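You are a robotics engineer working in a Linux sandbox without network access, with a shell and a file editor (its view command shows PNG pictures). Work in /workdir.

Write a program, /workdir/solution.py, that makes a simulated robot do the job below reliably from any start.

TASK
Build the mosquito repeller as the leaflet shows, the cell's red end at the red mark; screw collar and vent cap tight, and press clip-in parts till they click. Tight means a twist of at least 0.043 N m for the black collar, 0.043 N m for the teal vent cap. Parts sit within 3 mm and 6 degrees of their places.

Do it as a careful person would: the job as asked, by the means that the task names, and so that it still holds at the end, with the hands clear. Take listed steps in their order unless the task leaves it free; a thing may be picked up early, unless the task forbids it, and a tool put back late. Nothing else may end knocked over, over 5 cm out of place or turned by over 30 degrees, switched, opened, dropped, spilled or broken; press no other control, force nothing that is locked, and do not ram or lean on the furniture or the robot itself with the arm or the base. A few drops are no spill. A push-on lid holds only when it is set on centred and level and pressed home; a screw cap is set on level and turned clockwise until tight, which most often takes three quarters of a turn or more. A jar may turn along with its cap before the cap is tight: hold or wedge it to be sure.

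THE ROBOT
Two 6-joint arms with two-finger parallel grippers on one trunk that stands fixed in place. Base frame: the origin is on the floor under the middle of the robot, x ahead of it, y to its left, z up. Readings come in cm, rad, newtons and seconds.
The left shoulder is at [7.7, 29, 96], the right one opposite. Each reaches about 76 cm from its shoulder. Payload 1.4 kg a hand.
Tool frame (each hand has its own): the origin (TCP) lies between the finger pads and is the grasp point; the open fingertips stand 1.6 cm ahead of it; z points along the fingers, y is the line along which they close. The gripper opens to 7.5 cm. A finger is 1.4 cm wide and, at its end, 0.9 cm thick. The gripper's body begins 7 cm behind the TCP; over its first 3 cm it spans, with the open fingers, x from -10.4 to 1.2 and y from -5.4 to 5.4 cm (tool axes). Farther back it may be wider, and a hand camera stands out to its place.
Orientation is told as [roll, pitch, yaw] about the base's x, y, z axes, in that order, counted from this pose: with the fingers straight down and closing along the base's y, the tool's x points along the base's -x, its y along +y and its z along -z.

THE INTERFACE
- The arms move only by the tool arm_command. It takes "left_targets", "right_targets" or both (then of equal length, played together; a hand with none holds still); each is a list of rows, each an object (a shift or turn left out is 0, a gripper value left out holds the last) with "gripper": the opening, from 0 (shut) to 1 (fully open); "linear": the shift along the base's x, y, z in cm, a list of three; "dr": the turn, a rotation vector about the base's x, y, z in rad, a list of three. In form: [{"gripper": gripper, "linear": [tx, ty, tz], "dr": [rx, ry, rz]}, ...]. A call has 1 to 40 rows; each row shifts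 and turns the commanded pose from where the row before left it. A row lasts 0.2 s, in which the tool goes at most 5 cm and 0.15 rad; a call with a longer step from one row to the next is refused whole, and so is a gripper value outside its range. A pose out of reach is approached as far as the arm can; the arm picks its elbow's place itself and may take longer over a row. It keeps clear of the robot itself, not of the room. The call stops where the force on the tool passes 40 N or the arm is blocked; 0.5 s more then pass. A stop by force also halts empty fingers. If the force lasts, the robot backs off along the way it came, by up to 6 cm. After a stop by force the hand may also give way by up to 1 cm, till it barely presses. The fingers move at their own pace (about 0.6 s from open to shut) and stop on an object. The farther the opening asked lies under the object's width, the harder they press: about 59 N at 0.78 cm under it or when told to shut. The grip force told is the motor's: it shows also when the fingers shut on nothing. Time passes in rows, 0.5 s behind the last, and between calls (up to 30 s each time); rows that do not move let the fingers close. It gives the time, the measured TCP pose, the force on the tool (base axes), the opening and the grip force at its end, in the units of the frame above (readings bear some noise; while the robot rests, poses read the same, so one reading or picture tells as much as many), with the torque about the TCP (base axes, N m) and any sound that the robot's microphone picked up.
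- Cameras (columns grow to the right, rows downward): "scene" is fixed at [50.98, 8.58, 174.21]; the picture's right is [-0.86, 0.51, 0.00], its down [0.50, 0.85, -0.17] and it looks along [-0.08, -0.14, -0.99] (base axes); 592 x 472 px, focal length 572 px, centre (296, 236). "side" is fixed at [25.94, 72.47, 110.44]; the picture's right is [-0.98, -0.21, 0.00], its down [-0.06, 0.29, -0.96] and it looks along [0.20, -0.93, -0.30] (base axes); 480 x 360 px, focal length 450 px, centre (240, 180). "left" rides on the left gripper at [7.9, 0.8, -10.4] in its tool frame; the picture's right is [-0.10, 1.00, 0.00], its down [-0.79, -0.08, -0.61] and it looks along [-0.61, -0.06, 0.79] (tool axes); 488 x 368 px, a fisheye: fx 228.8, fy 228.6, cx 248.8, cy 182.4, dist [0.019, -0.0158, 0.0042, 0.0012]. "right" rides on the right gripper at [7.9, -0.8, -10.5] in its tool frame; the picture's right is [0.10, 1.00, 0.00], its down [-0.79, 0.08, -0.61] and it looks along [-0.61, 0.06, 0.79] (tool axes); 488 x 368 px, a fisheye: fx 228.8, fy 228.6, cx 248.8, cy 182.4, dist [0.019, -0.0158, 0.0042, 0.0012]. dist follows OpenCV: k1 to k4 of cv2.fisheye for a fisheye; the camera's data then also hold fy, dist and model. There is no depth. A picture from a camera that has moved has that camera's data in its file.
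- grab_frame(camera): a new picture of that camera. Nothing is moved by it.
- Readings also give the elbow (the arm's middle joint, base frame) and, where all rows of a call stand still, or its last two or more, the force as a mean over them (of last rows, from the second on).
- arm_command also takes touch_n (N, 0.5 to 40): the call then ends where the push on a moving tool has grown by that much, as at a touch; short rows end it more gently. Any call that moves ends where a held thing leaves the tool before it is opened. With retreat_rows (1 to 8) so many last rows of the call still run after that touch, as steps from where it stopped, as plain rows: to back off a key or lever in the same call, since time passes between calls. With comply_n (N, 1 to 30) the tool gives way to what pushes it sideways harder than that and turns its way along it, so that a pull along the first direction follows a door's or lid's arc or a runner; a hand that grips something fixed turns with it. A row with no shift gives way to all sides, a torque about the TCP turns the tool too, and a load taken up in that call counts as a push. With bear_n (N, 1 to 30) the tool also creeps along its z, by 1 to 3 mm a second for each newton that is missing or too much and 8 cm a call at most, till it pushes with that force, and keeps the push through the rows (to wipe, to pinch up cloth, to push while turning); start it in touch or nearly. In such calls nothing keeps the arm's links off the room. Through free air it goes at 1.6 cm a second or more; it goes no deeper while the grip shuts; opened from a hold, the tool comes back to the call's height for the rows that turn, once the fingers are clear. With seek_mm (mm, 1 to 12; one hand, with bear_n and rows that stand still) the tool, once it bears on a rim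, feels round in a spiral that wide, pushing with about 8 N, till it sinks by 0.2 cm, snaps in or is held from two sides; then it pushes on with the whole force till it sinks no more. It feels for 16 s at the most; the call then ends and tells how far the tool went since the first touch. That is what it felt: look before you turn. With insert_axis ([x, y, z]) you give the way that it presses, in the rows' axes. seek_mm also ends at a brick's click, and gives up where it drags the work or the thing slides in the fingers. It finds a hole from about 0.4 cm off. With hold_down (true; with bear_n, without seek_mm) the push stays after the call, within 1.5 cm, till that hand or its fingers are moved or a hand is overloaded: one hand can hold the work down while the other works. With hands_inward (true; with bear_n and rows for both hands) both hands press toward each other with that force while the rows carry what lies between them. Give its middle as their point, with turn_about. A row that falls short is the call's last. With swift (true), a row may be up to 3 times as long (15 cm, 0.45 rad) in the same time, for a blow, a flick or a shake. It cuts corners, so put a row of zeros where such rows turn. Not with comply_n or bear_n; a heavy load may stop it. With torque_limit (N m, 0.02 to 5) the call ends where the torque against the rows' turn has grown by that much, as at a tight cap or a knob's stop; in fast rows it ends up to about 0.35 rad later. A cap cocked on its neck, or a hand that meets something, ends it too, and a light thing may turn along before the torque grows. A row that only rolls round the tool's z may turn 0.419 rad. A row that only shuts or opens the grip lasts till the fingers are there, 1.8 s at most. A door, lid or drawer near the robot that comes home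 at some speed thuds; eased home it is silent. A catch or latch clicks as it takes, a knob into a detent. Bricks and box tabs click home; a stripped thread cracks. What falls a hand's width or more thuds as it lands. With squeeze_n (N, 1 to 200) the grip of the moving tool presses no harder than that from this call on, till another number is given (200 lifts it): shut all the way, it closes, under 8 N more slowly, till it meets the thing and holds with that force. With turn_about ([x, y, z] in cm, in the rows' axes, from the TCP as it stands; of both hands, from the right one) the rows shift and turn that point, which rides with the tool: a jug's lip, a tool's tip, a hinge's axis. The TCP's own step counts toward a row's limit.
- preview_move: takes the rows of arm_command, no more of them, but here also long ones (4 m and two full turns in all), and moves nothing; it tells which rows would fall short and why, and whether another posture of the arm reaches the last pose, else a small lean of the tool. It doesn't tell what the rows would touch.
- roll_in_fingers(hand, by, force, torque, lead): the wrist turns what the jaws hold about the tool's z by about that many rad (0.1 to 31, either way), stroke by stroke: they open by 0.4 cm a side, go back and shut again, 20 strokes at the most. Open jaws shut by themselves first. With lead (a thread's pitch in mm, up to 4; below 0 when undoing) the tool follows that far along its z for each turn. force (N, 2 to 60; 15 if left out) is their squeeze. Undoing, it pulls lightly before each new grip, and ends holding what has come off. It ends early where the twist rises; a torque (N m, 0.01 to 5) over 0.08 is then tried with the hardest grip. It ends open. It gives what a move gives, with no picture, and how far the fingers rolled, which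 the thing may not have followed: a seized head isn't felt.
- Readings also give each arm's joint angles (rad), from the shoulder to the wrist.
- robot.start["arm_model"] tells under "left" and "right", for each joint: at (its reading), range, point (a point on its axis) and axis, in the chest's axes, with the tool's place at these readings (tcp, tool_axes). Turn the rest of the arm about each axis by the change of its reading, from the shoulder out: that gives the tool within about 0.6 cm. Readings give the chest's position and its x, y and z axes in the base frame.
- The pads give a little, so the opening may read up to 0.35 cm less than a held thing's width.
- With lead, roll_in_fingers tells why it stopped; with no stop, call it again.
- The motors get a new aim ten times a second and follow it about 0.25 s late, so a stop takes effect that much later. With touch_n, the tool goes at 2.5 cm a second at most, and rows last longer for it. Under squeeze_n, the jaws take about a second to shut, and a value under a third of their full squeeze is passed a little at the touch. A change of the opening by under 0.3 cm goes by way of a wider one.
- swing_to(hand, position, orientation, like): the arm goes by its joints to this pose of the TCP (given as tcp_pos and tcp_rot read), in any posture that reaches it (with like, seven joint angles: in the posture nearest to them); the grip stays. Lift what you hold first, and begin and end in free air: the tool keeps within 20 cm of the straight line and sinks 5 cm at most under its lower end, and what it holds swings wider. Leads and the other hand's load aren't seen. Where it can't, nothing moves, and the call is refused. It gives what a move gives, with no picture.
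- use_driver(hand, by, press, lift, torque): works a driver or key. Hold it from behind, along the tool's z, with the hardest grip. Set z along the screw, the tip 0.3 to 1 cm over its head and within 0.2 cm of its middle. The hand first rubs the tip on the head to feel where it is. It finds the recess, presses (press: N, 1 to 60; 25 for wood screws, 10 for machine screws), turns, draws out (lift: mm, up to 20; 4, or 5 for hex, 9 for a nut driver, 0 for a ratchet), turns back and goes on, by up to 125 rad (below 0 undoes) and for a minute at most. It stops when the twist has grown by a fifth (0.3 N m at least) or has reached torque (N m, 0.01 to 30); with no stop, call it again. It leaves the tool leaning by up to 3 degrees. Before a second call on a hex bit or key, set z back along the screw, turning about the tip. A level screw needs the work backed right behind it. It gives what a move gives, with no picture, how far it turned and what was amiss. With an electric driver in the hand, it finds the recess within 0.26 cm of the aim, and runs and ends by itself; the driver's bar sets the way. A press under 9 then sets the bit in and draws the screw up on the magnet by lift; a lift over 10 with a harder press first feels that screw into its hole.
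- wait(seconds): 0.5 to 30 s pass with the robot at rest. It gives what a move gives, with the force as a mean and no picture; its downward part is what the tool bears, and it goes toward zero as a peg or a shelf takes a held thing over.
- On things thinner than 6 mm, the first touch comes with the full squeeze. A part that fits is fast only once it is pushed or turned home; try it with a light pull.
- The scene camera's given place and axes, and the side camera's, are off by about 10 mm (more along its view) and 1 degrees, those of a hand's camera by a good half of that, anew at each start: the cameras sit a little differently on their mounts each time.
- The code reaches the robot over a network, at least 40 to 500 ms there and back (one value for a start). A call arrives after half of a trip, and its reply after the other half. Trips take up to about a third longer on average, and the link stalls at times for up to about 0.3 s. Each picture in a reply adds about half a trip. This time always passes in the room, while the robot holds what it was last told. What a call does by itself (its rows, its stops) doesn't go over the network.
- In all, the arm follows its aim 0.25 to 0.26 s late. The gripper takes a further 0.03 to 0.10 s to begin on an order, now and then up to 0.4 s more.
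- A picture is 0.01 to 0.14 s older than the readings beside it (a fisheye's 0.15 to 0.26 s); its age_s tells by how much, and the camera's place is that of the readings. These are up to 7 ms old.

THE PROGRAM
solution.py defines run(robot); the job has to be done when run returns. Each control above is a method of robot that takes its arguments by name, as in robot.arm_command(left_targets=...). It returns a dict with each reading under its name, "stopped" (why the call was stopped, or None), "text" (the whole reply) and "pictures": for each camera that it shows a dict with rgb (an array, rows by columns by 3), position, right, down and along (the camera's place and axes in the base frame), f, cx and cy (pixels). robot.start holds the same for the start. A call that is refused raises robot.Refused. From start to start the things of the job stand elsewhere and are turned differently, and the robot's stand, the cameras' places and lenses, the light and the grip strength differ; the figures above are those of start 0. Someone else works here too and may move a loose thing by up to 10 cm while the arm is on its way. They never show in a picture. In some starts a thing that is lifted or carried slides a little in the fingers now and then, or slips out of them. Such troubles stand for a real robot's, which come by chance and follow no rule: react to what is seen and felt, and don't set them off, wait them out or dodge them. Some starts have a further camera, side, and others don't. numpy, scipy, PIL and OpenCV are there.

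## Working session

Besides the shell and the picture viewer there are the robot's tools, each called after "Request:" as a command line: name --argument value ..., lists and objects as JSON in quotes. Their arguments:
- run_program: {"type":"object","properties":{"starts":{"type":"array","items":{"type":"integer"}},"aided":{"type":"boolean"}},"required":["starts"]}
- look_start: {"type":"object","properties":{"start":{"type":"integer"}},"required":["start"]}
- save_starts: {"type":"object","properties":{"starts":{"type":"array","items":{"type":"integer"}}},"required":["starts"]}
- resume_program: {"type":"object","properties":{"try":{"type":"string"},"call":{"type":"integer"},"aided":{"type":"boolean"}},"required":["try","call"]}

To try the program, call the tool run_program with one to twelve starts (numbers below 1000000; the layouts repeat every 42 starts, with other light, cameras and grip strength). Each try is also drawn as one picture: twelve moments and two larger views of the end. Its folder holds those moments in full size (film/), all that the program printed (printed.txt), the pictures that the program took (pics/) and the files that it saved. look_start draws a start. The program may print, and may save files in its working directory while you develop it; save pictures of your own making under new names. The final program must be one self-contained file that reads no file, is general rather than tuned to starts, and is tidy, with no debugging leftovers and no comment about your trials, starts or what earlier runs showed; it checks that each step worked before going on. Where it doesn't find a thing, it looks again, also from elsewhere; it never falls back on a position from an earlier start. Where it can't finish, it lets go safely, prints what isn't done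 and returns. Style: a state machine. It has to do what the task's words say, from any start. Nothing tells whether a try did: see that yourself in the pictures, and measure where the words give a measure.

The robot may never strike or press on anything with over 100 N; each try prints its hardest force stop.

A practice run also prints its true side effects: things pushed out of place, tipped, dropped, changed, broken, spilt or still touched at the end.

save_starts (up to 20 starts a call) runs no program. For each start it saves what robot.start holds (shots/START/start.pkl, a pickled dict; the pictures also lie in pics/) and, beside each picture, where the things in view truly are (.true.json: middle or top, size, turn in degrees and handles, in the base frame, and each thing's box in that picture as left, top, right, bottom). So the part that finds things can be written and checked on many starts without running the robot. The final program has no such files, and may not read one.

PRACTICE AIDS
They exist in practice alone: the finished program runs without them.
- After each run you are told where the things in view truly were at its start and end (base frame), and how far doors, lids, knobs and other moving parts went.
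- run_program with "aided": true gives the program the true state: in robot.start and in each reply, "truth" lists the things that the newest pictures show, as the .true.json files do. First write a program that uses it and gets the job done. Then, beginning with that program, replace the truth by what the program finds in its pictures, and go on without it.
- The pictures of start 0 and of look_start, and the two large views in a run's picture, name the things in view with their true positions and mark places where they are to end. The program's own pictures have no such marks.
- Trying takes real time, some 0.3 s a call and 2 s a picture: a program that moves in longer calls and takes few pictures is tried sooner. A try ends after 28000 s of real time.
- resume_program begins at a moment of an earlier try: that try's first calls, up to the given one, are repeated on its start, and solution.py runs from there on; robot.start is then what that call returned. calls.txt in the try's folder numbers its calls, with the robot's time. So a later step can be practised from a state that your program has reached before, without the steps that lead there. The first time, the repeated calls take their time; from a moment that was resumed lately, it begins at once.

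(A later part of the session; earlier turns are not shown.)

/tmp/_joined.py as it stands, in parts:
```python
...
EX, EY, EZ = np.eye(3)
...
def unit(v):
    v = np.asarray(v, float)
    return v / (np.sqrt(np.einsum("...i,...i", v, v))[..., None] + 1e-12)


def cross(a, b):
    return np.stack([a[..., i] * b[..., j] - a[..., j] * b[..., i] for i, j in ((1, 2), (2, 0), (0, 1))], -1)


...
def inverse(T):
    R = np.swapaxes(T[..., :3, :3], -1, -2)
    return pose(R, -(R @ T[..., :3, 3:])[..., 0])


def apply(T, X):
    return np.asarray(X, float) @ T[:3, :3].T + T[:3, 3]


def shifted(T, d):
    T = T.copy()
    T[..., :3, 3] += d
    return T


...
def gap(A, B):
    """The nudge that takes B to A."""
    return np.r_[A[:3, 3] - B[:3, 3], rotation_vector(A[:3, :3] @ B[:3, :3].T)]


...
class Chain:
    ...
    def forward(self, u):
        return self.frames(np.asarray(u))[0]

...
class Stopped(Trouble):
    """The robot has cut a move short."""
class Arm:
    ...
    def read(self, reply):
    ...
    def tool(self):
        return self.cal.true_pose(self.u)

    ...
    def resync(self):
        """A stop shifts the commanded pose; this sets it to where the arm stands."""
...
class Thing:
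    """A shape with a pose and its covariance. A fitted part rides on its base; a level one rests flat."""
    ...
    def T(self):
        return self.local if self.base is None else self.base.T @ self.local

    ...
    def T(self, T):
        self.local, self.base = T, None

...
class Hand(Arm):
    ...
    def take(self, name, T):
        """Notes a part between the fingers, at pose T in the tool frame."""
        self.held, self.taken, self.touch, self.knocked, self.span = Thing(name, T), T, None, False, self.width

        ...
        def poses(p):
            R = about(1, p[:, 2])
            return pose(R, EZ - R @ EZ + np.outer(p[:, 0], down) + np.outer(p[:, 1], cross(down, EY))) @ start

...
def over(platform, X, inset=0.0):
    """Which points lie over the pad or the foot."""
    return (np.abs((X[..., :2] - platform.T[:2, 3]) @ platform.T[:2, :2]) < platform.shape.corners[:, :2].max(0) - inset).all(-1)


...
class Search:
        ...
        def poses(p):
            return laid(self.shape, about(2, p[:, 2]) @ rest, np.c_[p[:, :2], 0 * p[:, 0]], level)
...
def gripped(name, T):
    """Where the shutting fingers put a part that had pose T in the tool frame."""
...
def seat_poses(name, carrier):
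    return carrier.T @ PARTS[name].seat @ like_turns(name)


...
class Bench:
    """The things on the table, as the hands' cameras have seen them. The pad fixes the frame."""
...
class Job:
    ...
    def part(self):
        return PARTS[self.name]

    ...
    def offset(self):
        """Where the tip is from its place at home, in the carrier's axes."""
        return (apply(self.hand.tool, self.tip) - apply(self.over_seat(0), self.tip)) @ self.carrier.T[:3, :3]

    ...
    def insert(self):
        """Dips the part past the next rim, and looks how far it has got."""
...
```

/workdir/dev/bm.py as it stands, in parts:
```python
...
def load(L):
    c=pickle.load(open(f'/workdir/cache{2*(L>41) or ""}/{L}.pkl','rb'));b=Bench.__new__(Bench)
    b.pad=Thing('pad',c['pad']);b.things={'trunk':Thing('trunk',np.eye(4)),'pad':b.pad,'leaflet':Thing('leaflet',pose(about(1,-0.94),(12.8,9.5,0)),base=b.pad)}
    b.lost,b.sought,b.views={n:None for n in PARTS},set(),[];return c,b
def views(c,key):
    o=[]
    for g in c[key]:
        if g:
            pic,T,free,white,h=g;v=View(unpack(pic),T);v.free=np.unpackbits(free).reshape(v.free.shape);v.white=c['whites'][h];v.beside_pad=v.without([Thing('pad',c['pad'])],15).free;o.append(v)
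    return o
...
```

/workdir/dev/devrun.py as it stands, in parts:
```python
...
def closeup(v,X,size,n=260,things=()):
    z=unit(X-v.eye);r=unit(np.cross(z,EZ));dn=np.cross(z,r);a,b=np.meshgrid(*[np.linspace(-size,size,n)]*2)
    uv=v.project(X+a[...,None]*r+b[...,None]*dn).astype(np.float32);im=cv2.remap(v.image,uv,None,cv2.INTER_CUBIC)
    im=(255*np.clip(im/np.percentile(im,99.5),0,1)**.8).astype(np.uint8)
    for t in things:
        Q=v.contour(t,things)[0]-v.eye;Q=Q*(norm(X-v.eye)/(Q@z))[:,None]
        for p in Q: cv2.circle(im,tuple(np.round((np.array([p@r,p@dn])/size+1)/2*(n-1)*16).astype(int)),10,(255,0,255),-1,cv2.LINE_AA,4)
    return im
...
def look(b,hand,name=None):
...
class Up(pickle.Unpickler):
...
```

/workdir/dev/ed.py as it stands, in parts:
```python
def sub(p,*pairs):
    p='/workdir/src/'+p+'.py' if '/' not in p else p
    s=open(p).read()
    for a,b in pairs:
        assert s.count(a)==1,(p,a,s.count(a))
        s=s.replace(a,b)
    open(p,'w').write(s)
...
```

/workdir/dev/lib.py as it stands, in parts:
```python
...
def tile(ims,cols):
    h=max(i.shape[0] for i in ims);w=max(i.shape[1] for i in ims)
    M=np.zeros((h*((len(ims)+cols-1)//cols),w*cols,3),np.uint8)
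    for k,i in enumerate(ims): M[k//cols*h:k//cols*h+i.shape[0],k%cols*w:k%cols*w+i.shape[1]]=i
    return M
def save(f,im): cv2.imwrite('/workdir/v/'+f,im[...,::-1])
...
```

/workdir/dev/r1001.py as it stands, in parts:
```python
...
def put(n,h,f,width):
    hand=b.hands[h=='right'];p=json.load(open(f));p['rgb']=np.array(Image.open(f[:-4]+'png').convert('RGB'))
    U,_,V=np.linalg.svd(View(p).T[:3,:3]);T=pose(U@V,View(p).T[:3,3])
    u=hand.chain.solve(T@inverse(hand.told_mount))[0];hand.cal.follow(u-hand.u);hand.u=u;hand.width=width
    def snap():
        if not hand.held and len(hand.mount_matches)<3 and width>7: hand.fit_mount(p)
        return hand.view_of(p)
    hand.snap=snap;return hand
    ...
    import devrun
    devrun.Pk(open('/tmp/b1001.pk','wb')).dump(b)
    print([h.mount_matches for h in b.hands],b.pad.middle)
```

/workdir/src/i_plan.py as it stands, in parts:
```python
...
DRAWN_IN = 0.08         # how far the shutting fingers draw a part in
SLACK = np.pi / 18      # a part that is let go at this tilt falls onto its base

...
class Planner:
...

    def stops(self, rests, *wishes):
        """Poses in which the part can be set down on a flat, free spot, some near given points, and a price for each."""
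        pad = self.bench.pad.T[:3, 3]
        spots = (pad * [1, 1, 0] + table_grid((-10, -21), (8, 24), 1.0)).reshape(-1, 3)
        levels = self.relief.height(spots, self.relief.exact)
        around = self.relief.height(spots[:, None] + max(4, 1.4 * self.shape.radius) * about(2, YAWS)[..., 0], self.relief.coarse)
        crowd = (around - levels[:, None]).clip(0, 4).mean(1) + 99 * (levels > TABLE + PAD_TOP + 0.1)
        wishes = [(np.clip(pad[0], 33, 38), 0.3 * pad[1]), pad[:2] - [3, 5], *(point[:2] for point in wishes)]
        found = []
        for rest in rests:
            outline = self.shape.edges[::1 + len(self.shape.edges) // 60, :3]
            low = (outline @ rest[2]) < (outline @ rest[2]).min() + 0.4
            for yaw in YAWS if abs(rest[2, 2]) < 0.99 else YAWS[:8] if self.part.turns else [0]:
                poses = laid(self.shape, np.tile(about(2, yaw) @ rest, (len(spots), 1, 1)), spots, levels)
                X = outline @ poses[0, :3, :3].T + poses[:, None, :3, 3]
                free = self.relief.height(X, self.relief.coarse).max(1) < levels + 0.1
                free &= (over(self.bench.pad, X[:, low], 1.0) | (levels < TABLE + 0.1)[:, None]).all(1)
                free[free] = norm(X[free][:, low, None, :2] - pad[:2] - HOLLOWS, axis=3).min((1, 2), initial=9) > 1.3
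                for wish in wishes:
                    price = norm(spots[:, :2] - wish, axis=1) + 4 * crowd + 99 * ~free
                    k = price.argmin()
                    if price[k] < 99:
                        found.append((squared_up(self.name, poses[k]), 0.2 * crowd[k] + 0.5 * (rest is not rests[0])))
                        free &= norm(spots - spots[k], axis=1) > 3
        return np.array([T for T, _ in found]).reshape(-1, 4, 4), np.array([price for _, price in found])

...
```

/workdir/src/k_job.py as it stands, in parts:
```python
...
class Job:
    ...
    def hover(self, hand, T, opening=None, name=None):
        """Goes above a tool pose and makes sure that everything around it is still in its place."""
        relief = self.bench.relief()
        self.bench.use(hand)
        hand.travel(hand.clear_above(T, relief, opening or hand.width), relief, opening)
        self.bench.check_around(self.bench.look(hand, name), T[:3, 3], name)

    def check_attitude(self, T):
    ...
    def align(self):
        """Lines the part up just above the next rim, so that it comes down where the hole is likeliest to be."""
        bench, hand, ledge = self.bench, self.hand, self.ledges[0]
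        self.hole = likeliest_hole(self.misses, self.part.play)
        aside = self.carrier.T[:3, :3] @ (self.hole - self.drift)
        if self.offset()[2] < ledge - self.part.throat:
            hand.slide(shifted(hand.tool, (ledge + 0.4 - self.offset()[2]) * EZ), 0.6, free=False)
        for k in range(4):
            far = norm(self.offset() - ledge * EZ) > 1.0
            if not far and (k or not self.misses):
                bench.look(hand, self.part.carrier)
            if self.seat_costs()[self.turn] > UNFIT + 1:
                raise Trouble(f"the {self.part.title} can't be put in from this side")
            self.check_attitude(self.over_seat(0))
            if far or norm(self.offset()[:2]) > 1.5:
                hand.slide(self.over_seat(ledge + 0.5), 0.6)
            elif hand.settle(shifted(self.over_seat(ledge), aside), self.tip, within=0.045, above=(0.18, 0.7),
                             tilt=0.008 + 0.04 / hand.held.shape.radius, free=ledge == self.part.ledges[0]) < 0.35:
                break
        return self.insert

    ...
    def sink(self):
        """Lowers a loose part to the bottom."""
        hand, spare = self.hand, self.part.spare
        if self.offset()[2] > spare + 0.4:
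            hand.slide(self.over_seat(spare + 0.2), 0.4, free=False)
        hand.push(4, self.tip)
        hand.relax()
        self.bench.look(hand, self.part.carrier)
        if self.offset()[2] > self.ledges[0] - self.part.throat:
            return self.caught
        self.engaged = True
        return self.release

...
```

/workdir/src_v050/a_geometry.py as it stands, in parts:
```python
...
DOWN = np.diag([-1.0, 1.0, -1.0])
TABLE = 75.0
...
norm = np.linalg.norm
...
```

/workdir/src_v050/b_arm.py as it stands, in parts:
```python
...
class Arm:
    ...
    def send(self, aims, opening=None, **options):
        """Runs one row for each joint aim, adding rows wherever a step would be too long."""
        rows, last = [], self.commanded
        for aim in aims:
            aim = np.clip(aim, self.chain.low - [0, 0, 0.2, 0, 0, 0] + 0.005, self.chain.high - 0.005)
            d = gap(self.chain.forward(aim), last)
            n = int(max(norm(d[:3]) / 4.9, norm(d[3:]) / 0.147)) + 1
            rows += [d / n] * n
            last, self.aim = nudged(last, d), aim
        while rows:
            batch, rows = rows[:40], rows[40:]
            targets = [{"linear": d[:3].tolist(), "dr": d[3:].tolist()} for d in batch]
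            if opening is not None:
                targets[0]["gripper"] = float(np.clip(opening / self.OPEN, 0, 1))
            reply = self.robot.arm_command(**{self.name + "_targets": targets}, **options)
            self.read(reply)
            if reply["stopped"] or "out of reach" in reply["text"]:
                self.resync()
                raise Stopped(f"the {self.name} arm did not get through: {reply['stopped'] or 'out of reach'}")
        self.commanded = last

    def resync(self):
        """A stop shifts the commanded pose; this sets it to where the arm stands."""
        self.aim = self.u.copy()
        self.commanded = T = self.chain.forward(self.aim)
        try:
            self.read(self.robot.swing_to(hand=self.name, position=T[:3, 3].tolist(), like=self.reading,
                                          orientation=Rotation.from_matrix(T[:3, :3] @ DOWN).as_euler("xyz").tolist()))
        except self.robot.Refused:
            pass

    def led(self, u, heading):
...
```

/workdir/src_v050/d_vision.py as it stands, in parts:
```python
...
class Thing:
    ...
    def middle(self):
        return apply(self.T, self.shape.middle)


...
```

```bash
cd /workdir/dev; export OMP_NUM_THREADS=1; cat > r1001b.py <<'E'
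from r1001 import *
import devrun as D
Bench.look=D._look
b2=D.Up(open('/tmp/b1001.pk','rb')).load();b.__dict__=b2.__dict__
for t in b.things.values(): print(t.name,t.base and t.base.name,end='; ')
sh=b.things['shell'];sh.T=shifted(sh.T,[.9,.1,0])
ims=[]
for n,h,f in pics:
    if h=='right' and 886<=n<=1110:
        hand=put(n,h,f,7.5 if n<894 else 3 if n<900 else .62)
        if n==908:
            W=b.things.pop('wick').T;tool=grasp_tool;tip=apply(tool,1.35*EZ);tool=shifted(tool,(apply(W,7.4*EZ)-tip))
            hand.take('wick',gripped('wick',inverse(tool)@W));print('held',hand.held.T)
        e=hand.tool;f0=b.things['foot'].T
        v=b.look(hand,'refill' if n>900 else 'wick' if n>890 else None)
        if n==897: grasp_tool=hand.tool
        if hand.held:
            seat=seat_poses('wick',b.things['refill'])[0];W=hand.tool@hand.held.T;d=W[:3,3]-seat[:3,3];r=unit((seat[:3,3]-hand.chain.base)*[1,1,0])
            print(n,'ok' if b.views and b.views[-1] is v else 'NOLOC','corr',np.round(gap(hand.tool,e)*[1,1,1,57,57,57],1),'foot',np.round(gap(b.things['foot'].T,f0)[:2],2),'r %.2f s %.2f h %.2f'%(d@r,d@cross(EZ,r),d[2]-6.1),'rat %.2f %.2f'%(b.things['refill'].rating,hand.held.rating),hand.held.T[:3,3],'tilt %.0f'%np.degrees(np.arccos(W[2,2])),flush=True)
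            hand.knocked=True
            w=Thing('wick',v.T@inverse(hand.mount)@hand.held.T);u=hand.snap();u.T=v.T
            im=closeup(u,seat[:3,3]+5*EZ,4.5,240,b.scene+[w]);cv2.putText(im,str(n),(3,14),0,.5,(255,255,0));ims.append(im)
save('a.png',tile(ims,8))
E
time python3 r1001b.py
```

```text
trunk None; pad None; leaflet pad; foot None; shell None; cap None; ring None; wick None; cell foot; cover foot; lens foot; button foot; refill foot; holder foot; collar foot; held [[ 0.54 -0.68 -0.5   3.67]
 [-0.78 -0.62  0.   -0.  ]
 [-0.31  0.39 -0.87  7.7 ]
 [ 0.    0.    0.    1.  ]]
908 ok corr [-0.1 -0.  -0.5 -0.7  0.2  0.1] foot [ 0.11 -0.29] r 0.41 s 0.02 h 1.42 rat 1.01 0.97 [ 3.82 -0.02  7.56] tilt 1
911 ok corr [-0.  -0.1 -0.  -0.2 -0.   0. ] foot [ 0.01 -0.01] r 0.26 s -0.06 h 0.48 rat 1.01 0.90 [ 3.79 -0.02  7.6 ] tilt 1
920 ok corr [ 0.1 -0.  -0.   0.   0.1 -0.1] foot [-0.05 -0.01] r 0.59 s -0.54 h 0.66 rat 1.07 0.96 [ 3.81 -0.03  7.59] tilt 1
928 ok corr [-0.1 -0.1 -0.1 -0.2 -0.   0. ] foot [ 0.08 -0.01] r 0.80 s -0.10 h 0.82 rat 1.00 0.89 [ 3.82 -0.02  7.59] tilt 2
931 ok corr [-0.  -0.  -0.1 -0.1 -0.   0. ] foot [-0.01  0.  ] r 0.10 s -0.11 h 0.71 rat 1.07 0.94 [ 3.78 -0.02  7.61] tilt 2
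941 ok corr [-0.  -0.  -0.1  0.1  0.2 -0. ] foot [0.03 0.01] r 0.00 s 0.12 h 0.02 rat 1.02 0.89 [ 3.8  -0.03  7.6 ] tilt 4
958 ok corr [ 0.  -0.   0.  -0.1 -0.2  0. ] foot [0.01 0.  ] r 1.10 s 0.02 h 1.17 rat 1.08 0.97 [ 3.81 -0.02  7.58] tilt 2
961 ok corr [ 0.  -0.  -0.1 -0.1  0.  -0. ] foot [-0.01  0.01] r 0.03 s 0.01 h 0.30 rat 1.10 0.97 [ 3.8  -0.03  7.6 ] tilt 4
970 ok corr [ 0.   0.   0.  -0.  -0.2  0. ] foot [ 0.01 -0.  ] r 0.52 s -0.03 h -0.14 rat 0.94 0.93 [ 3.5  -0.01  7.75] tilt 2
975 ok corr [-0.  -0.  -0.  -0.1  0.1 -0. ] foot [-0.    0.01] r 1.09 s -0.23 h 0.47 rat 0.65 0.93 [ 3.78 -0.02  7.6 ] tilt 3
978 ok corr [ 0.  -0.  -0.1 -0.   0.2  0. ] foot [-0.05 -0.03] r 0.14 s 0.01 h 0.52 rat 0.98 0.99 [ 3.8  -0.03  7.6 ] tilt 4
987 ok corr [ 0.1 -0.   0.1  0.1 -0.1  0. ] foot [0.   0.02] r 0.06 s -0.19 h 0.79 rat 0.92 0.95 [ 3.81 -0.03  7.58] tilt 4
993 ok corr [ 0.1 -0.1 -0.1 -0.1  0.   0. ] foot [ 0.04 -0.01] r 0.76 s -0.30 h 0.52 rat 0.99 0.95 [ 3.82 -0.02  7.57] tilt 4
996 ok corr [ 0.  -0.1 -0.1 -0.1  0.1 -0. ] foot [-0.01  0.  ] r -0.28 s -0.17 h 1.28 rat 1.01 0.98 [ 3.82 -0.02  7.58] tilt 4
1005 ok corr [-0.  -0.  -0.  -0.1  0.1  0. ] foot [-0.01 -0.01] r 0.40 s -0.19 h 1.46 rat 0.87 0.95 [ 3.83 -0.03  7.57] tilt 4
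1013 ok corr [-0.   0.  -0.  -0.1 -0.   0.1] foot [ 0.02 -0.02] r 0.49 s -0.09 h 0.95 rat 0.92 0.97 [ 3.83 -0.02  7.57] tilt 4
1016 ok corr [ 0. -0.  0. -0. -0. -0.] foot [-0.03  0.01] r -0.13 s -0.10 h 1.40 rat 0.90 0.94 [ 3.83 -0.03  7.57] tilt 4
1023 ok corr [-0.   0.  -0.1 -0.  -0.   0.2] foot [0.05 0.03] r -0.74 s -0.04 h 1.13 rat 1.01 1.00 [ 3.82 -0.03  7.58] tilt 4
1033 ok corr [ 0.  -0.1 -0.1 -0.1  0.1 -0.1] foot [-0.01 -0.04] r 0.64 s -0.08 h 0.84 rat 0.93 0.96 [ 3.83 -0.02  7.57] tilt 4
1036 ok corr [ 0.1 -0.1 -0.1 -0.1  0.  -0.1] foot [-0.04  0.03] r -0.21 s -0.12 h 1.43 rat 0.96 0.93 [ 3.83 -0.03  7.58] tilt 4
1045 ok corr [-0.1  0.  -0.  -0.  -0.   0. ] foot [ 0.06 -0.02] r 0.10 s -0.10 h 1.12 rat 0.94 0.92 [ 3.83 -0.03  7.58] tilt 4
1058 ok corr [ 0. -0.  0. -0.  0. -0.] foot [-0.03  0.02] r 0.38 s -0.16 h 1.59 rat 0.93 0.94 [ 3.86 -0.02  7.55] tilt 4
1061 ok corr [ 0.  -0.  -0.  -0.1  0.1 -0. ] foot [-0.02  0.01] r -0.42 s -0.16 h 1.85 rat 0.91 0.97 [ 3.83 -0.03  7.57] tilt 5
1068 ok corr [-0.   0.  -0.   0.1  0.   0.1] foot [0.01 0.01] r -1.14 s -0.04 h 1.89 rat 0.97 1.02 [ 3.83 -0.03  7.58] tilt 5
1075 ok corr [-0.  -0.  -0.1 -0.1  0.1  0.1] foot [-0.01 -0.01] r -0.67 s -0.08 h 1.86 rat 0.88 0.99 [ 3.82 -0.03  7.59] tilt 6
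1084 ok corr [ 0.  -0.1  0.  -0.1 -0.1 -0. ] foot [-0.01 -0.01] r 0.26 s -0.21 h 1.53 rat 0.92 0.95 [ 3.83 -0.03  7.58] tilt 6
1087 ok corr [-0.  -0.  -0.  -0.1  0.   0. ] foot [-0.    0.01] r -0.65 s -0.04 h 1.79 rat 0.93 0.99 [ 3.83 -0.03  7.58] tilt 6
1094 ok corr [-0.   0.  -0.1 -0.1  0.   0.1] foot [0.01 0.01] r -1.03 s -0.14 h 1.21 rat 1.01 1.07 [ 3.8  -0.02  7.9 ] tilt 3
1104 ok corr [ 0.  -0.1 -0.1 -0.2  0.1 -0. ] foot [ 0.01 -0.03] r -0.42 s -0.17 h 0.46 rat 0.81 0.94 [ 3.83 -0.03  7.59] tilt 7
1110 ok corr [ 0.1 -0.   0.1 -0.1 -0.5  0.1] foot [0.18 0.  ] r 0.57 s 0.07 h 0.03 rat 1.11 1.00 [ 4.76 -0.02  7.28] tilt 6
real	0m39.022s
user	0m38.205s
sys	0m0.286s
```

View /workdir/v/a.png

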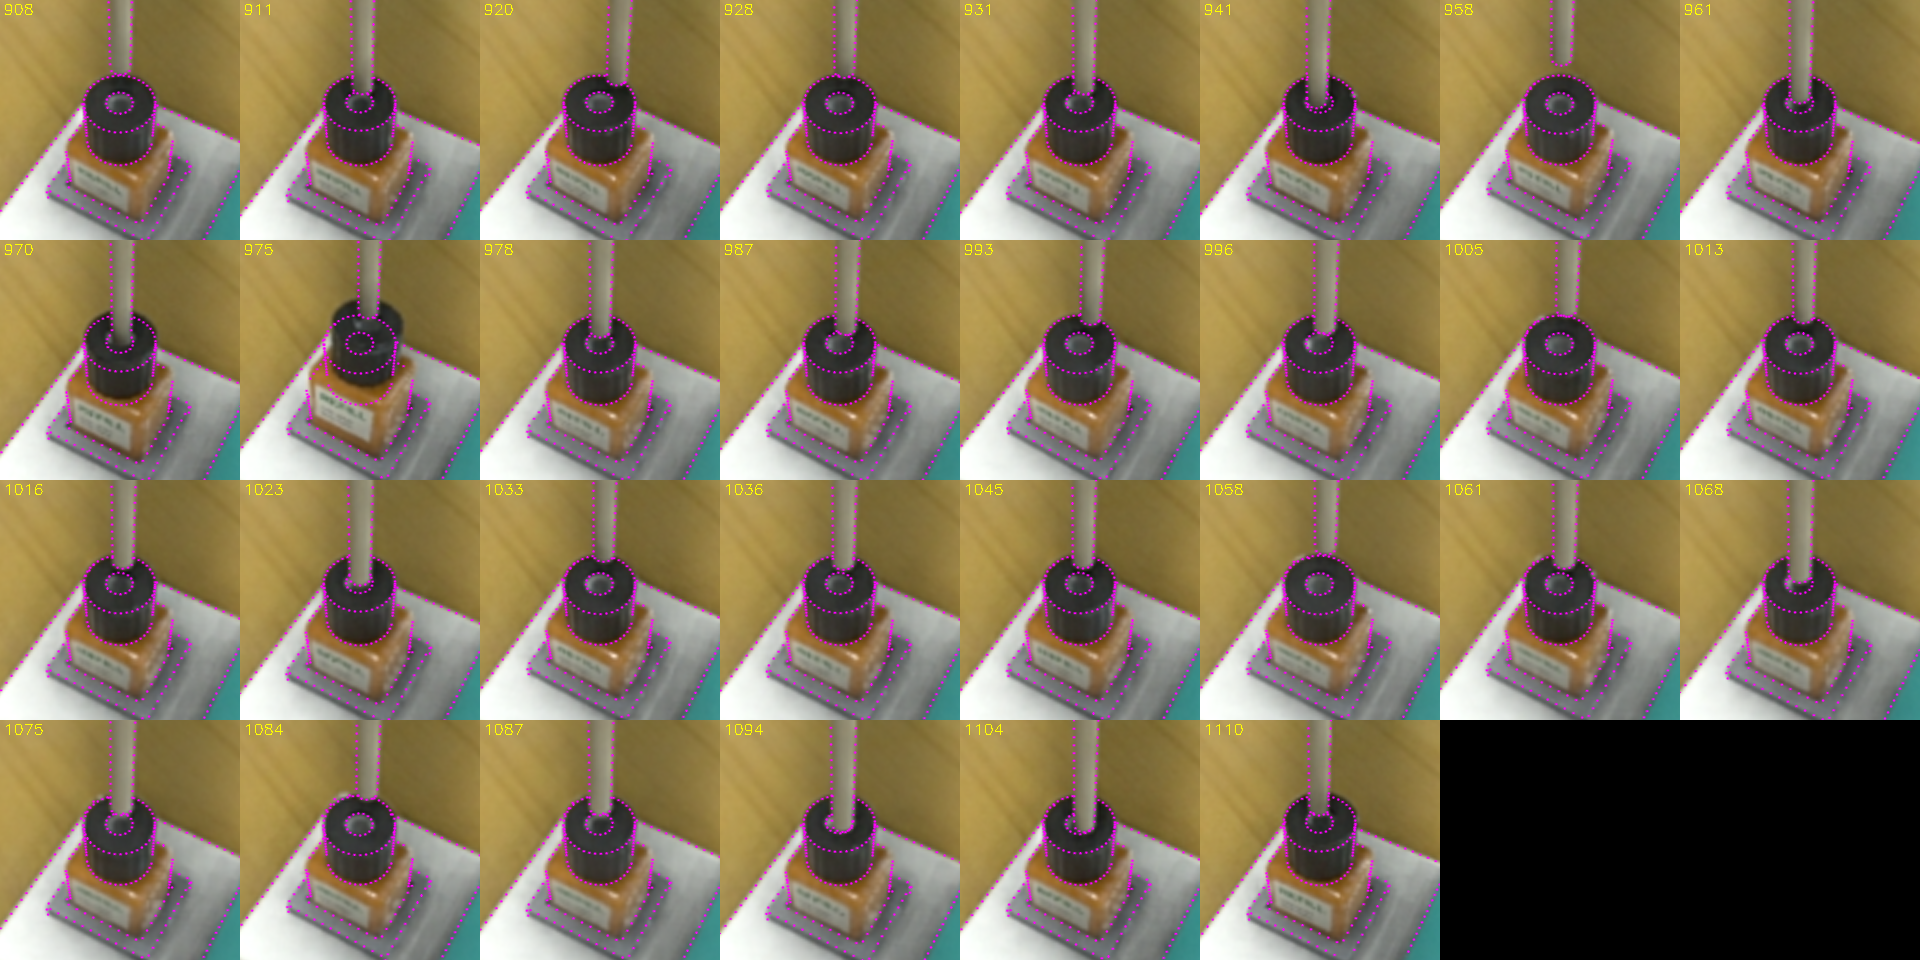

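```bash
cd /workdir/dev; export OMP_NUM_THREADS=1; cat > /tmp/tr.py <<'E'
import sys,os;sys.path.insert(0,'/workdir/dev')
from devrun import *
import devrun as D
D.ROB=None
for d in sorted(glob.glob('/workdir/runs/04[69]_start*')):
    fs=sorted(glob.glob(d+'/ck*.pkl'))
    sw=[(int(l.split(' | ')[0]),"'left'" in l[:60]) for l in open(d+'/replies.txt') if ' | swing_to' in l[:20]]
    data=[]
    for f in fs[4::max(1,len(fs)//14)]:
        job,state,n,truth=Up(open(f,'rb')).load();data.append((n,[h.trim.mean(0)*1000 for h in job.bench.hands]))
    for k in (0,1):
        ev=[(n,'%+d%+d%+d%+d'%tuple(np.rint(t[k][1:5]))) for n,t in data]+[(n,'SW') for n,l in sw if l==(k==0)]
        print(d[-3:],'lr'[k],' '.join(s for _,s in sorted(ev)))
E
timeout 200 python3 /tmp/tr.py; grep -h swing_to ../runs/046_start884/replies.txt | head -2 | cut -c1-900; grep -h -m2 "the comm" ../runs/046_start884/replies.txt | cut -c1-600
```

```text
884 l +0+0-1-1 +1+0+1+0 +0+1+0+0 +2-1+0+0 +1+0-1+0 +2-2+0-1 +1-2+1+0 +0-3+1-1 +1-3+0-1 SW SW +1-2+1+1 +2-2+2+1 +4-4+4+1 +3-3+2+1 +3-3+1+0 SW SW SW
884 r +0+0+1+0 +0+0+1+0 -1+2+0+0 -2+2+0-1 -2+2+0-1 -2+2+0-1 -2+2+0-1 -1+2+1-1 -1+2+2+0 -1+1+2+0 -2+2+0-1 -2+2+0-1 -2+2+0-1 -2+2+0-1
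885 l +1-2+1+1 +2-2+0+1 +2-3+2+1 +2-1-3+0 +2+0-3+0 +1+3-4+0 SW SW +1+3-2+0 +1+2-1+0 +2+3+1+0 +2+3+1+0 +2+3+1+0 -3+4-1+0 SW +1+2-1+0 +1-4+3+1 +1-4+4+1
885 r +1-3+2+0 +0-1+1+1 -2+0+0+0 -3+3-1+0 -3+3-2+0 -4+4-3+0 -2+3-3+0 -4+4+0+0 -4+3-2-1 -4+3-2-1 -4+3-2-1 -4+4-1+0 -4+4-1+0 -4+3-3+0 -4+3-2-1
887 l +1+1-1-1 -2+2-3+0 -2+4-2-1 -1+3-1-2 -1+3-1-2 -2+2+0-1 -2+2-1-2 -3+4-3-2 -4+4-4-1 SW SW -3+3-3+0 -1+2-4+0 +0+0+1+0 +0+0+1+1 +1+0+0+0 SW SW +1-1+0-1
887 r +1+1+0+1 +1+1+0+1 +2-2+1+0 +2-3+2-1 +2-4+2-1 +2-4+2-1 +3-3+2+0 +3-3+2+0 +3-4+3+0 +3-4+3+0 +4-4+3+0 +4-4+3+0 +4-4+4-1 +4-3+3-2 +4-3+3-2
891 l -1+1+0-1 +2-1+0-1 +3-2+0-1 +4-3+0-1 +4-3-2+0 +4-4-2+0 +4-4+2-1 +4-4+0-2 +4-4+1-2 +4-4+3-1 +4-4+4-1 SW +3-3+2+0 +2-1+0+0 +0-1+1+0 -3-1+3-1 SW SW
891 r +2+0+0-1 +3+0-1+0 +2+0-3+0 +2-1-2+1 +2-1-2+1 +3+1-4+0 +3+1-4+0 +3+3-4+0 +3+3-4+0 +3+3-4+0 +3+2-4+1 +1+3-4+0 +1+3-4+0 +1+3-4+0 +1+3-4+0
893 l +2-2+1+0 +0-3+3+1 +2-4+3+1 +3-4+3+1 +3-4+4+1 SW +0+0-1+0 +0+0-3+0 +2+1-3+0 +3+0-2+0 +3-2+0+0 SW +1-1-1+0 +2-2+1+0 +2-3+2+0 +1-2+0+0 SW
893 r +1-1+2+0 +1-1+1+0 +2-3+2+2 +1-1+1+2 +1-1+0+2 +2-1+1+2 +1-1+1+2 +1-1+1+2 +1+0+1+2 +0+0+0+2 +0+0+0+2 +0+0+0+2 +0+0-1+2 +0+0-1+2
896 l +1+1-1+1 +0+2-2+1 -2+3-4+1 -2+4-4+0 -3+4-3+0 -3+4-2+0 -2+4-4+0 -2+3-2+0 -3+4-4+0 SW SW -2+3+1+0 -1+3+0+0 -2+1+2+0 +0-1+4+1 +0-2+3+0 SW SW
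896 r -1+0-1+0 +0+1-1+1 +1-2+2+0 +0-1+1+0 +1+0+0+0 -3+4-3+1 -2+3-2+0 -1+2-3+0 -1+1-2+0 +0+1+0+1 -1+2-2+1 -3+3-4+0 -3+3-4+0 -4+4-4+0
901 l +1+1+0+0 +1+0+0+0 +1+0+0+0 +1-2+2-1 +0-2+3+0 +0-3+4+0 +1-3+3+0 +0-3+3+0 SW SW +1-2+1-1 +1-1+0-1 +2-3+2-2 +1-3+1-2 +1-4+3-1 +2-4+3-1 SW SW +2-2+1-1
901 r +0+1-1-1 +0+2-2+1 +1+2-2+1 +2+2-3+0 +2+2-3+0 +2+2-3+0 +3+1-2+0 +2+1-3-1 +2+1-3-1 +2+1-3-1 +2+1-3-1 +2+2-3-2 +1+2-1-2 +0+2-1-2 +0+2-2-2
905 l +1-1+1+0 +1-3+1+1 +1-3+2+1 +1-3+2+1 +1-3+2+1 +1-3+2+1 +1-3+2+1 +1-3+1+1 +2-3+3+0 +3-3+4+1 +3-4+4+1 SW SW SW +2-2+2+0 -1+0-2+1 -3+2-3+1 SW SW -2+3-2+1
905 r +1+2-2+0 +0+2-2-1 -1+3-3+1 -1+3-4+0 -1+2-3+0 +2+1-2+1 +2-2-1+1 +3-2-2+1 +4-2-3+3 +4-2-3+3 +4-2-2+3 +3-2+0+1 +2-1-1+1 +2-1-1+1 +2-1-1+1
908 l -1+2-1-1 -2+3-3+1 -2+1-1+0 -3+0+2+1 -3+0+2+1 -3-1+4+0 -3-4+4+0 +1-4+4+1 +3-4+4+1 SW +3-3+2+1 +3-4+4+1 +3-4+3+1 +3-3+4-1 +4-4+4+0 SW SW +3-3-1+2
908 r +0-1+2-1 +1-1+2+0 +1-1+2+0 +0-3+4+0 +0-3+3+0 +1-4+4+0 +2-4+4+0 +3-4+4+0 +4-4+4+0 +4-4+4-1 +4-4+4+0 +4-4+4+0 +4-4+4+0 +4-4+3-1 +4-4+4+0
916 l -1+0+0+0 SW SW SW +2+0+1+0 SW SW +1+1+0+0 +1+1+0+0 +1+1+0+0 +1+1+0+0 +1+1+0+0 +1+1+0+0 +1+1+0+0 +0-2+3+0 +1-4+4-1 SW +0-2+3+0 +1+1-2+2 +3+1-2+2
916 r -2+2-2+1 -4+2+1+0 -4+2+2-1 -4+2-2-1 SW +0+0+2+0 SW -1+0+1+0 SW SW +1-2+1+0 SW SW +1+0-2-1 +0+1+3+0 +1+0+2+0 +1+1+1-1 +2+1+1-1 +2-1+1+0 +3-1+1+0
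919 l +0+2-2-1 -2+4-2+1 -3+4-4+0 -2+4-2+1 -3+4-3+0 -2+4-1+0 -4+4-3+0 -2+4-3+0 -3+4-4+0 -4+4-4+0 SW -3+3-3+0 -3+3-2+0 -1+2-2+0 -2+2+0+0 +1+0+1+0 SW +2-2+2+0
919 r +2+0+0+0 +2-1+0+0 +2-1-1-1 +3-2+0-2 +2-2-1-2 +3-2+0-1 SW +1-2-1+1 +2-3+1+0 +2-3+1+0 +0-1+0+0 -1+0-1+0 -3+1-1+0 -2+1-1+0 -2-1-2+1 -2-1-2+1 -2-1-2+1
922 l +0+0+0+1 +0-1+3+0 -1-2+3+0 +1-3+4+0 +0-3+4+1 -1-1+2+1 -1-2+3+1 +0+0+0+0 -2+0+0+1 SW +0+0-1+0 +2-1+0+0 +1+0+1+0 -2+2-2+1 -1+1+1+0 SW SW +1+0-1-1
922 r +0+0+1-1 +0-1+1-1 +3-2+1+0 +4-3+2-1 +3-3+1-1 +2-2+0-1 +2-1-1+0 +2-1-1+0 +2+0-3+0 +3-1+0+0 +3+1-4+0 +2+1-3-1 +3+0-3+0 +2+1-4+0 +2+1-4+0
927 l -2+2-2+0 -2+4-2+1 -2+3+0+1 -1+3+1+0 +0+2+1-1 +1-1+3-1 +2-3+4-1 +0-2+3+0 +1-4+3+0 SW +3-4+4+0 +3-3+0+0 +0+1-3+0 +1+1-3+0 +2+2-2+0 +1+2-3+0 SW SW
927 r +2+0+0+0 +3+0-1+1 +2-2+1+1 +2-3+3+1 +2-3+3+1 +1-4+3+1 +2-4+1+1 +2-4+1+1 -1-3+2+1 -1-2+2+1 -3+1+0+1 -3+1+0+1 -3+2-1+1 -3+3-2+0 -3+3-2+0
947 l +0+1-2+0 +0+0+0+0 -1+2-2+0 +1-1+1+0 +1+2-1-1 -1+3-2-1 +1+3-2+0 +2+2-3+0 SW +2+2-3+0 +2+2-2+0 +1+2-2+0 -1+2-1+0 -1+0-1+0 -1+0-1+0 SW +2-2+0+0 SW
947 r +1-1+1+0 +1-1-1-1 +1-1-1+1 +1-1-2+1 +1-1-2+1 +0+1-2+0 +1+1-3+0 -1+2-4+1 -1+2-4+1 +0+3-4-1 +0+3-4-2 +0+3-4-1 +0+3-4-1 +0+3-4-1 +0+3-4-1
950 l +1+0+0-1 SW SW +2-1-1+2 SW +1-1-1-1 +1+2-2+0 +0+2-2+0 +1+1+0+1 +2-1+2+1 +2-1+0+1 +2+0-2+1 SW +2-1+0+0 +2-1+0+1 -1+0-1+0 +0+1-2+0 +1-1+1+0 +1-1+0+0 SW SW
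950 r +0+0+0+0 +0-1+0+1 +0-1+0+1 -4+0-2+0 -3+1-2+0 -3+3-3+0 -4+4-4+1 -4+3-4+1 -4+4-4+1 -4+4-4+1 -3+4-4-1 -4+4-4+0 -4+4-4+1 -4+4-4+0 -4+4-4+0
955 l +1+0+0+0 +2-1+2+1 +2-1+2+1 +4-3+3+0 +3-3-1-1 +3-3-1-1 +3-3-2-2 +3-1-4+1 +4-2-4-1 +4-1-2-1 SW SW SW +2+0-1+0 +2-1+0+1 +3-1-2-1 +4-2-2+0 SW +3-3+2+1 SW SW
955 r +1-2+1+0 +1-2+2+0 +1-3+2-1 +2-3+2+0 +3-3+1+0 +3-3+1+0 +3-3+1+0 +3-3+1+0 +3-3+1+0 +4-3+1+0 +4-4+1+0 +4-3+1+0 +4-3+1+0 +4-3+1+0 +4-3+1+0
956 l -1+2-1+0 -4+4-2+1 SW -1+3-3+1 -2+3-2+1 +1+3+0+0 +1+3-3-2 +1+1+0+0 -1+2-3+2 +0+1-1+2 +0+1-3+2 SW +0+1-1+1 +1+1-2+1 +2-1-1+2 +3-2-1+1 +3-1+0+1 SW SW
956 r +1-1+1-1 +1+0+0+0 +0+1+0+1 +2+1-1+1 +0+2-1+1 +1+3-2-1 -1+3-4+0 +0+3-4+0 +1+3-3-1 +1+3-4+1 +2+2-4+0 +3-2+1-2 +3-2-1-2 +4-3+0-3 +4-2-1-3
958 l +1-1+1+2 +1-2+4+1 +1-2+4+1 +1-2+4+1 SW +0-2+3+1 -2-1+1+0 -2+0+0+0 -3+0-1+1 -3+3-3+2 +1+1-3+4 SW +0+0-2+3 +0+0-2+3 +2+1-1+2 +0+3-2+1
958 r +1+1+0+0 +2-1+1+1 SW +1-3+4+0 -2+0+0+0 +1-4+4+0 +2-4+3+0 +2-3+3+1 +2-3+3+1 +2-4+3+1 +2-4+3+2 +4-4+4+0 SW SW SW SW SW +2+1-1-2 +1+0+0+0 +1+0+0+0
531 | swing_to | {'hand': 'left', 'position': [40.68707575095506, 26.612643389994798, 83.27794604531175], 'like': [0.236, 0.524, 0.0, 1.78, 0.866, 1.635, -1.031], 'orientation': [0.009364643057793165, 0.06826051786155674, -1.2672456625430792]} | clock: 1109.0 | left_tcp_pos: [40.68, 26.62, 83.27] | left_tcp_rot: [0.01, 0.07, -1.258] | left_ft_force: [0.0, 0.0, -0.1] | left_ft_torque: [-0.01, 0.04, 0.06] | left_gripper_width: 2.57 | left_grasp_force: 10.2 | right_tcp_pos: [28.8, -43.82, 96.69] | right_tcp_rot: [0.0, -0.005, -0.553] | right_ft_force: [0.1, 0.0, 0.7] | right_ft_torque: [0.01, 0.03, 0.0] | right_gripper_width: 3.71 | right_grasp_force: 0.0
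536 | swing_to | {'hand': 'left', 'position': [40.670087514131524, 26.733432293850942, 83.26494898343452], 'like': [0.234, 0.515, 0.0, 1.791, 0.86, 1.632, -1.072], 'orientation': [0.006861795818693284, 0.06581491289555741, -1.3062976956537709]} | clock: 1115.5 | left_tcp_pos: [40.66, 26.7, 83.26] | left_tcp_rot: [0.009, 0.066, -1.295] | left_ft_force: [-0.3, -0.5, 0.3] | left_ft_torque: [0.05, 0.02, -0.01] | left_gripper_width: 2.62 | left_grasp_force: 11.5 | right_tcp_pos: [28.8, -43.82, 96.69] | right_tcp_rot: [0.0, -0.005, -0.553] | right_ft_force: [-0.1, -1.2, 0.2] | right_ft_torque: [0.03, -0.01, 0.0] | right_gripper_width: 3.71 | right_grasp_force: 0.1
530 | arm_command | {'torque_limit': 0.0645} | clock: 1108.1 | left_tcp_pos: [40.69, 26.61, 83.28] | left_tcp_rot: [0.009, 0.068, -1.267] | left_ft_force: [-0.9, 1.7, 1.0] | left_ft_torque: [-0.02, 0.04, -0.04] | left_gripper_width: 2.56 | left_grasp_force: 9.8 | right_tcp_pos: [28.8, -43.82, 96.69] | right_tcp_rot: [0.0, -0.005, -0.553] | right_ft_force: [0.4, -0.1, 0.0] | right_ft_torque: [0.04, 0.0, 0.01] | right_gripper_width: 3.71 | right_grasp_force: 0.2 | left joints allow a turn about the tool's z of: [1.047, -3.142] | stopped in row 9 (left hand): the torque grew by the amount asked; 
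535 | arm_command | {'torque_limit': 0.0645} | clock: 1114.6 | left_tcp_pos: [40.67, 26.73, 83.26] | left_tcp_rot: [0.007, 0.066, -1.306] | left_ft_force: [-3.0, 1.1, 0.4] | left_ft_torque: [-0.01, 0.01, 0.0] | left_gripper_width: 2.62 | left_grasp_force: 11.8 | right_tcp_pos: [28.8, -43.82, 96.69] | right_tcp_rot: [0.0, -0.005, -0.553] | right_ft_force: [0.0, -0.8, 0.6] | right_ft_torque: [-0.02, 0.03, 0.01] | right_gripper_width: 3.71 | right_grasp_force: 0.1 | left joints allow a turn about the tool's z of: [0.873, -3.316] | stopped in row 3 (left hand): the torque grew by the amount asked;
```

```bash
cd /workdir/dev; export OMP_NUM_THREADS=1; cat > _e.py <<'E'
from ed import *
sub('b_arm',('''                self.resync()
                raise Stopped(''','''                self.aim, self.commanded = self.u.copy(), self.chain.forward(self.u)
                self.resync()
                raise Stopped('''),
('''        """A stop shifts the commanded pose; this sets it to where the arm stands."""
        self.aim = self.u.copy()
        self.commanded = T = self.chain.forward(self.aim)
        try:
            self.read(self.robot.swing_to(hand=self.name, position=T[:3, 3].tolist(), like=self.reading,
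                                          orientation=Rotation.from_matrix(T[:3, :3] @ DOWN).as_euler("xyz").tolist()))
        except self.robot.Refused:
            pass
''','''        """The commanded pose drifts over many rows, and a stop shifts it; this sets it to where the arm stands."""
        aim, T = self.u.copy(), self.chain.forward(self.u)
        with suppress(self.robot.Refused):
            self.read(self.robot.swing_to(hand=self.name, position=T[:3, 3].tolist(), like=self.reading,
                                          orientation=Rotation.from_matrix(T[:3, :3] @ DOWN).as_euler("xyz").tolist()))
            self.aim, self.commanded = aim, T
'''))
sub('k_job',('''opening or hand.width), relief, opening)
''','''opening or hand.width), relief, opening)
        hand.resync()
'''),
('''        for k in range(4):
            far =''','''        if len(self.misses) % 3 == 2:
            hand.resync()
        for k in range(4):
            far ='''),
('''        """Lowers a loose part to the bottom."""''','''        """Lowers a loose part to the bottom. It is let go only if it is deep enough to stay."""'''),
('''        if self.offset()[2] > self.ledges[0] - self.part.throat:
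            return self.caught
        self.engaged = True''','''        if self.offset()[2] > min(self.ledges[0] - self.part.throat, 3):
            return self.caught
        self.engaged = True'''))
sub('i_plan',('''                for wish in wishes:
                    price = norm(spots[:, :2] - wish, axis=1) + 4 * crowd + 99 * ~free
''','''                risk = self.rolling_risk(spots, levels, poses[0, :3, 2])
                for wish in wishes:
                    price = norm(spots[:, :2] - wish, axis=1) + 4 * (crowd + risk) + 99 * ~free
'''),
('''0.2 * crowd[k] + 0.5 * (rest is not rests[0])))''','''0.2 * crowd[k] + risk[k] + 0.5 * (rest is not rests[0])))'''),
('''    def stops(self, rests, *wishes):''','''    def rolling_risk(self, spots, levels, axis):
        """For a round part that lies on some spots: a price if a short roll takes it off the pad, or a longer one off the table."""
        pad, way = self.bench.pad, cross(axis, EZ) * (len(self.part.widths) == 1)
        off_pad = (levels > TABLE + 0.1) & ~(over(pad, spots + 4 * way, 0) & over(pad, spots - 4 * way, 0))
        return 0.8 * off_pad + np.clip(abs(way[0]) - (spots[:, 0] - pad.middle[0] + TABLE_EDGE) / 14, 0, 1) * 2

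    def stops(self, rests, *wishes):'''),
('''SLACK = np.pi / 18 ''','''TABLE_EDGE = 14.5       # how far the table's near edge is from the pad's middle
SLACK = np.pi / 18 '''))
E
python3 _e.py; sed -n 1,40p ../src/a_geometry.py | grep -n import; grep -n -A8 "^def over" ../src/*.py; grep -h '"name": "[a-z ]*table' ../shots/1007/pics/*.true.json | head -2; grep -n "TABLE" ../src/c_shapes.py ../src/d_vision.py | head
```

```text
8:from copy import copy
9:from dataclasses import dataclass
10:from itertools import product
12:import cv2
13:import numpy as np
14:from scipy.spatial.transform import Rotation
../src/h_find.py:10:def over(platform, X, inset=0.0):
../src/h_find.py-11-    """Which points lie over the pad or the foot."""
../src/h_find.py-12-    return (np.abs((X[..., :2] - platform.T[:2, 3]) @ platform.T[:2, :2]) < platform.shape.corners[:, :2].max(0) - inset).all(-1)
../src/h_find.py-13-
../src/h_find.py-14-
../src/h_find.py-15-def laid(shape, R, middle, level):
../src/h_find.py-16-    """Poses with attitudes R, the shape's middle over given points and its lowest point at a level."""
../src/h_find.py-17-    T = pose(R, middle - R @ shape.middle)
../src/h_find.py-18-    T[..., 2, 3] = level - (R[..., 2, :] @ shape.corners.T).min(-1)
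```

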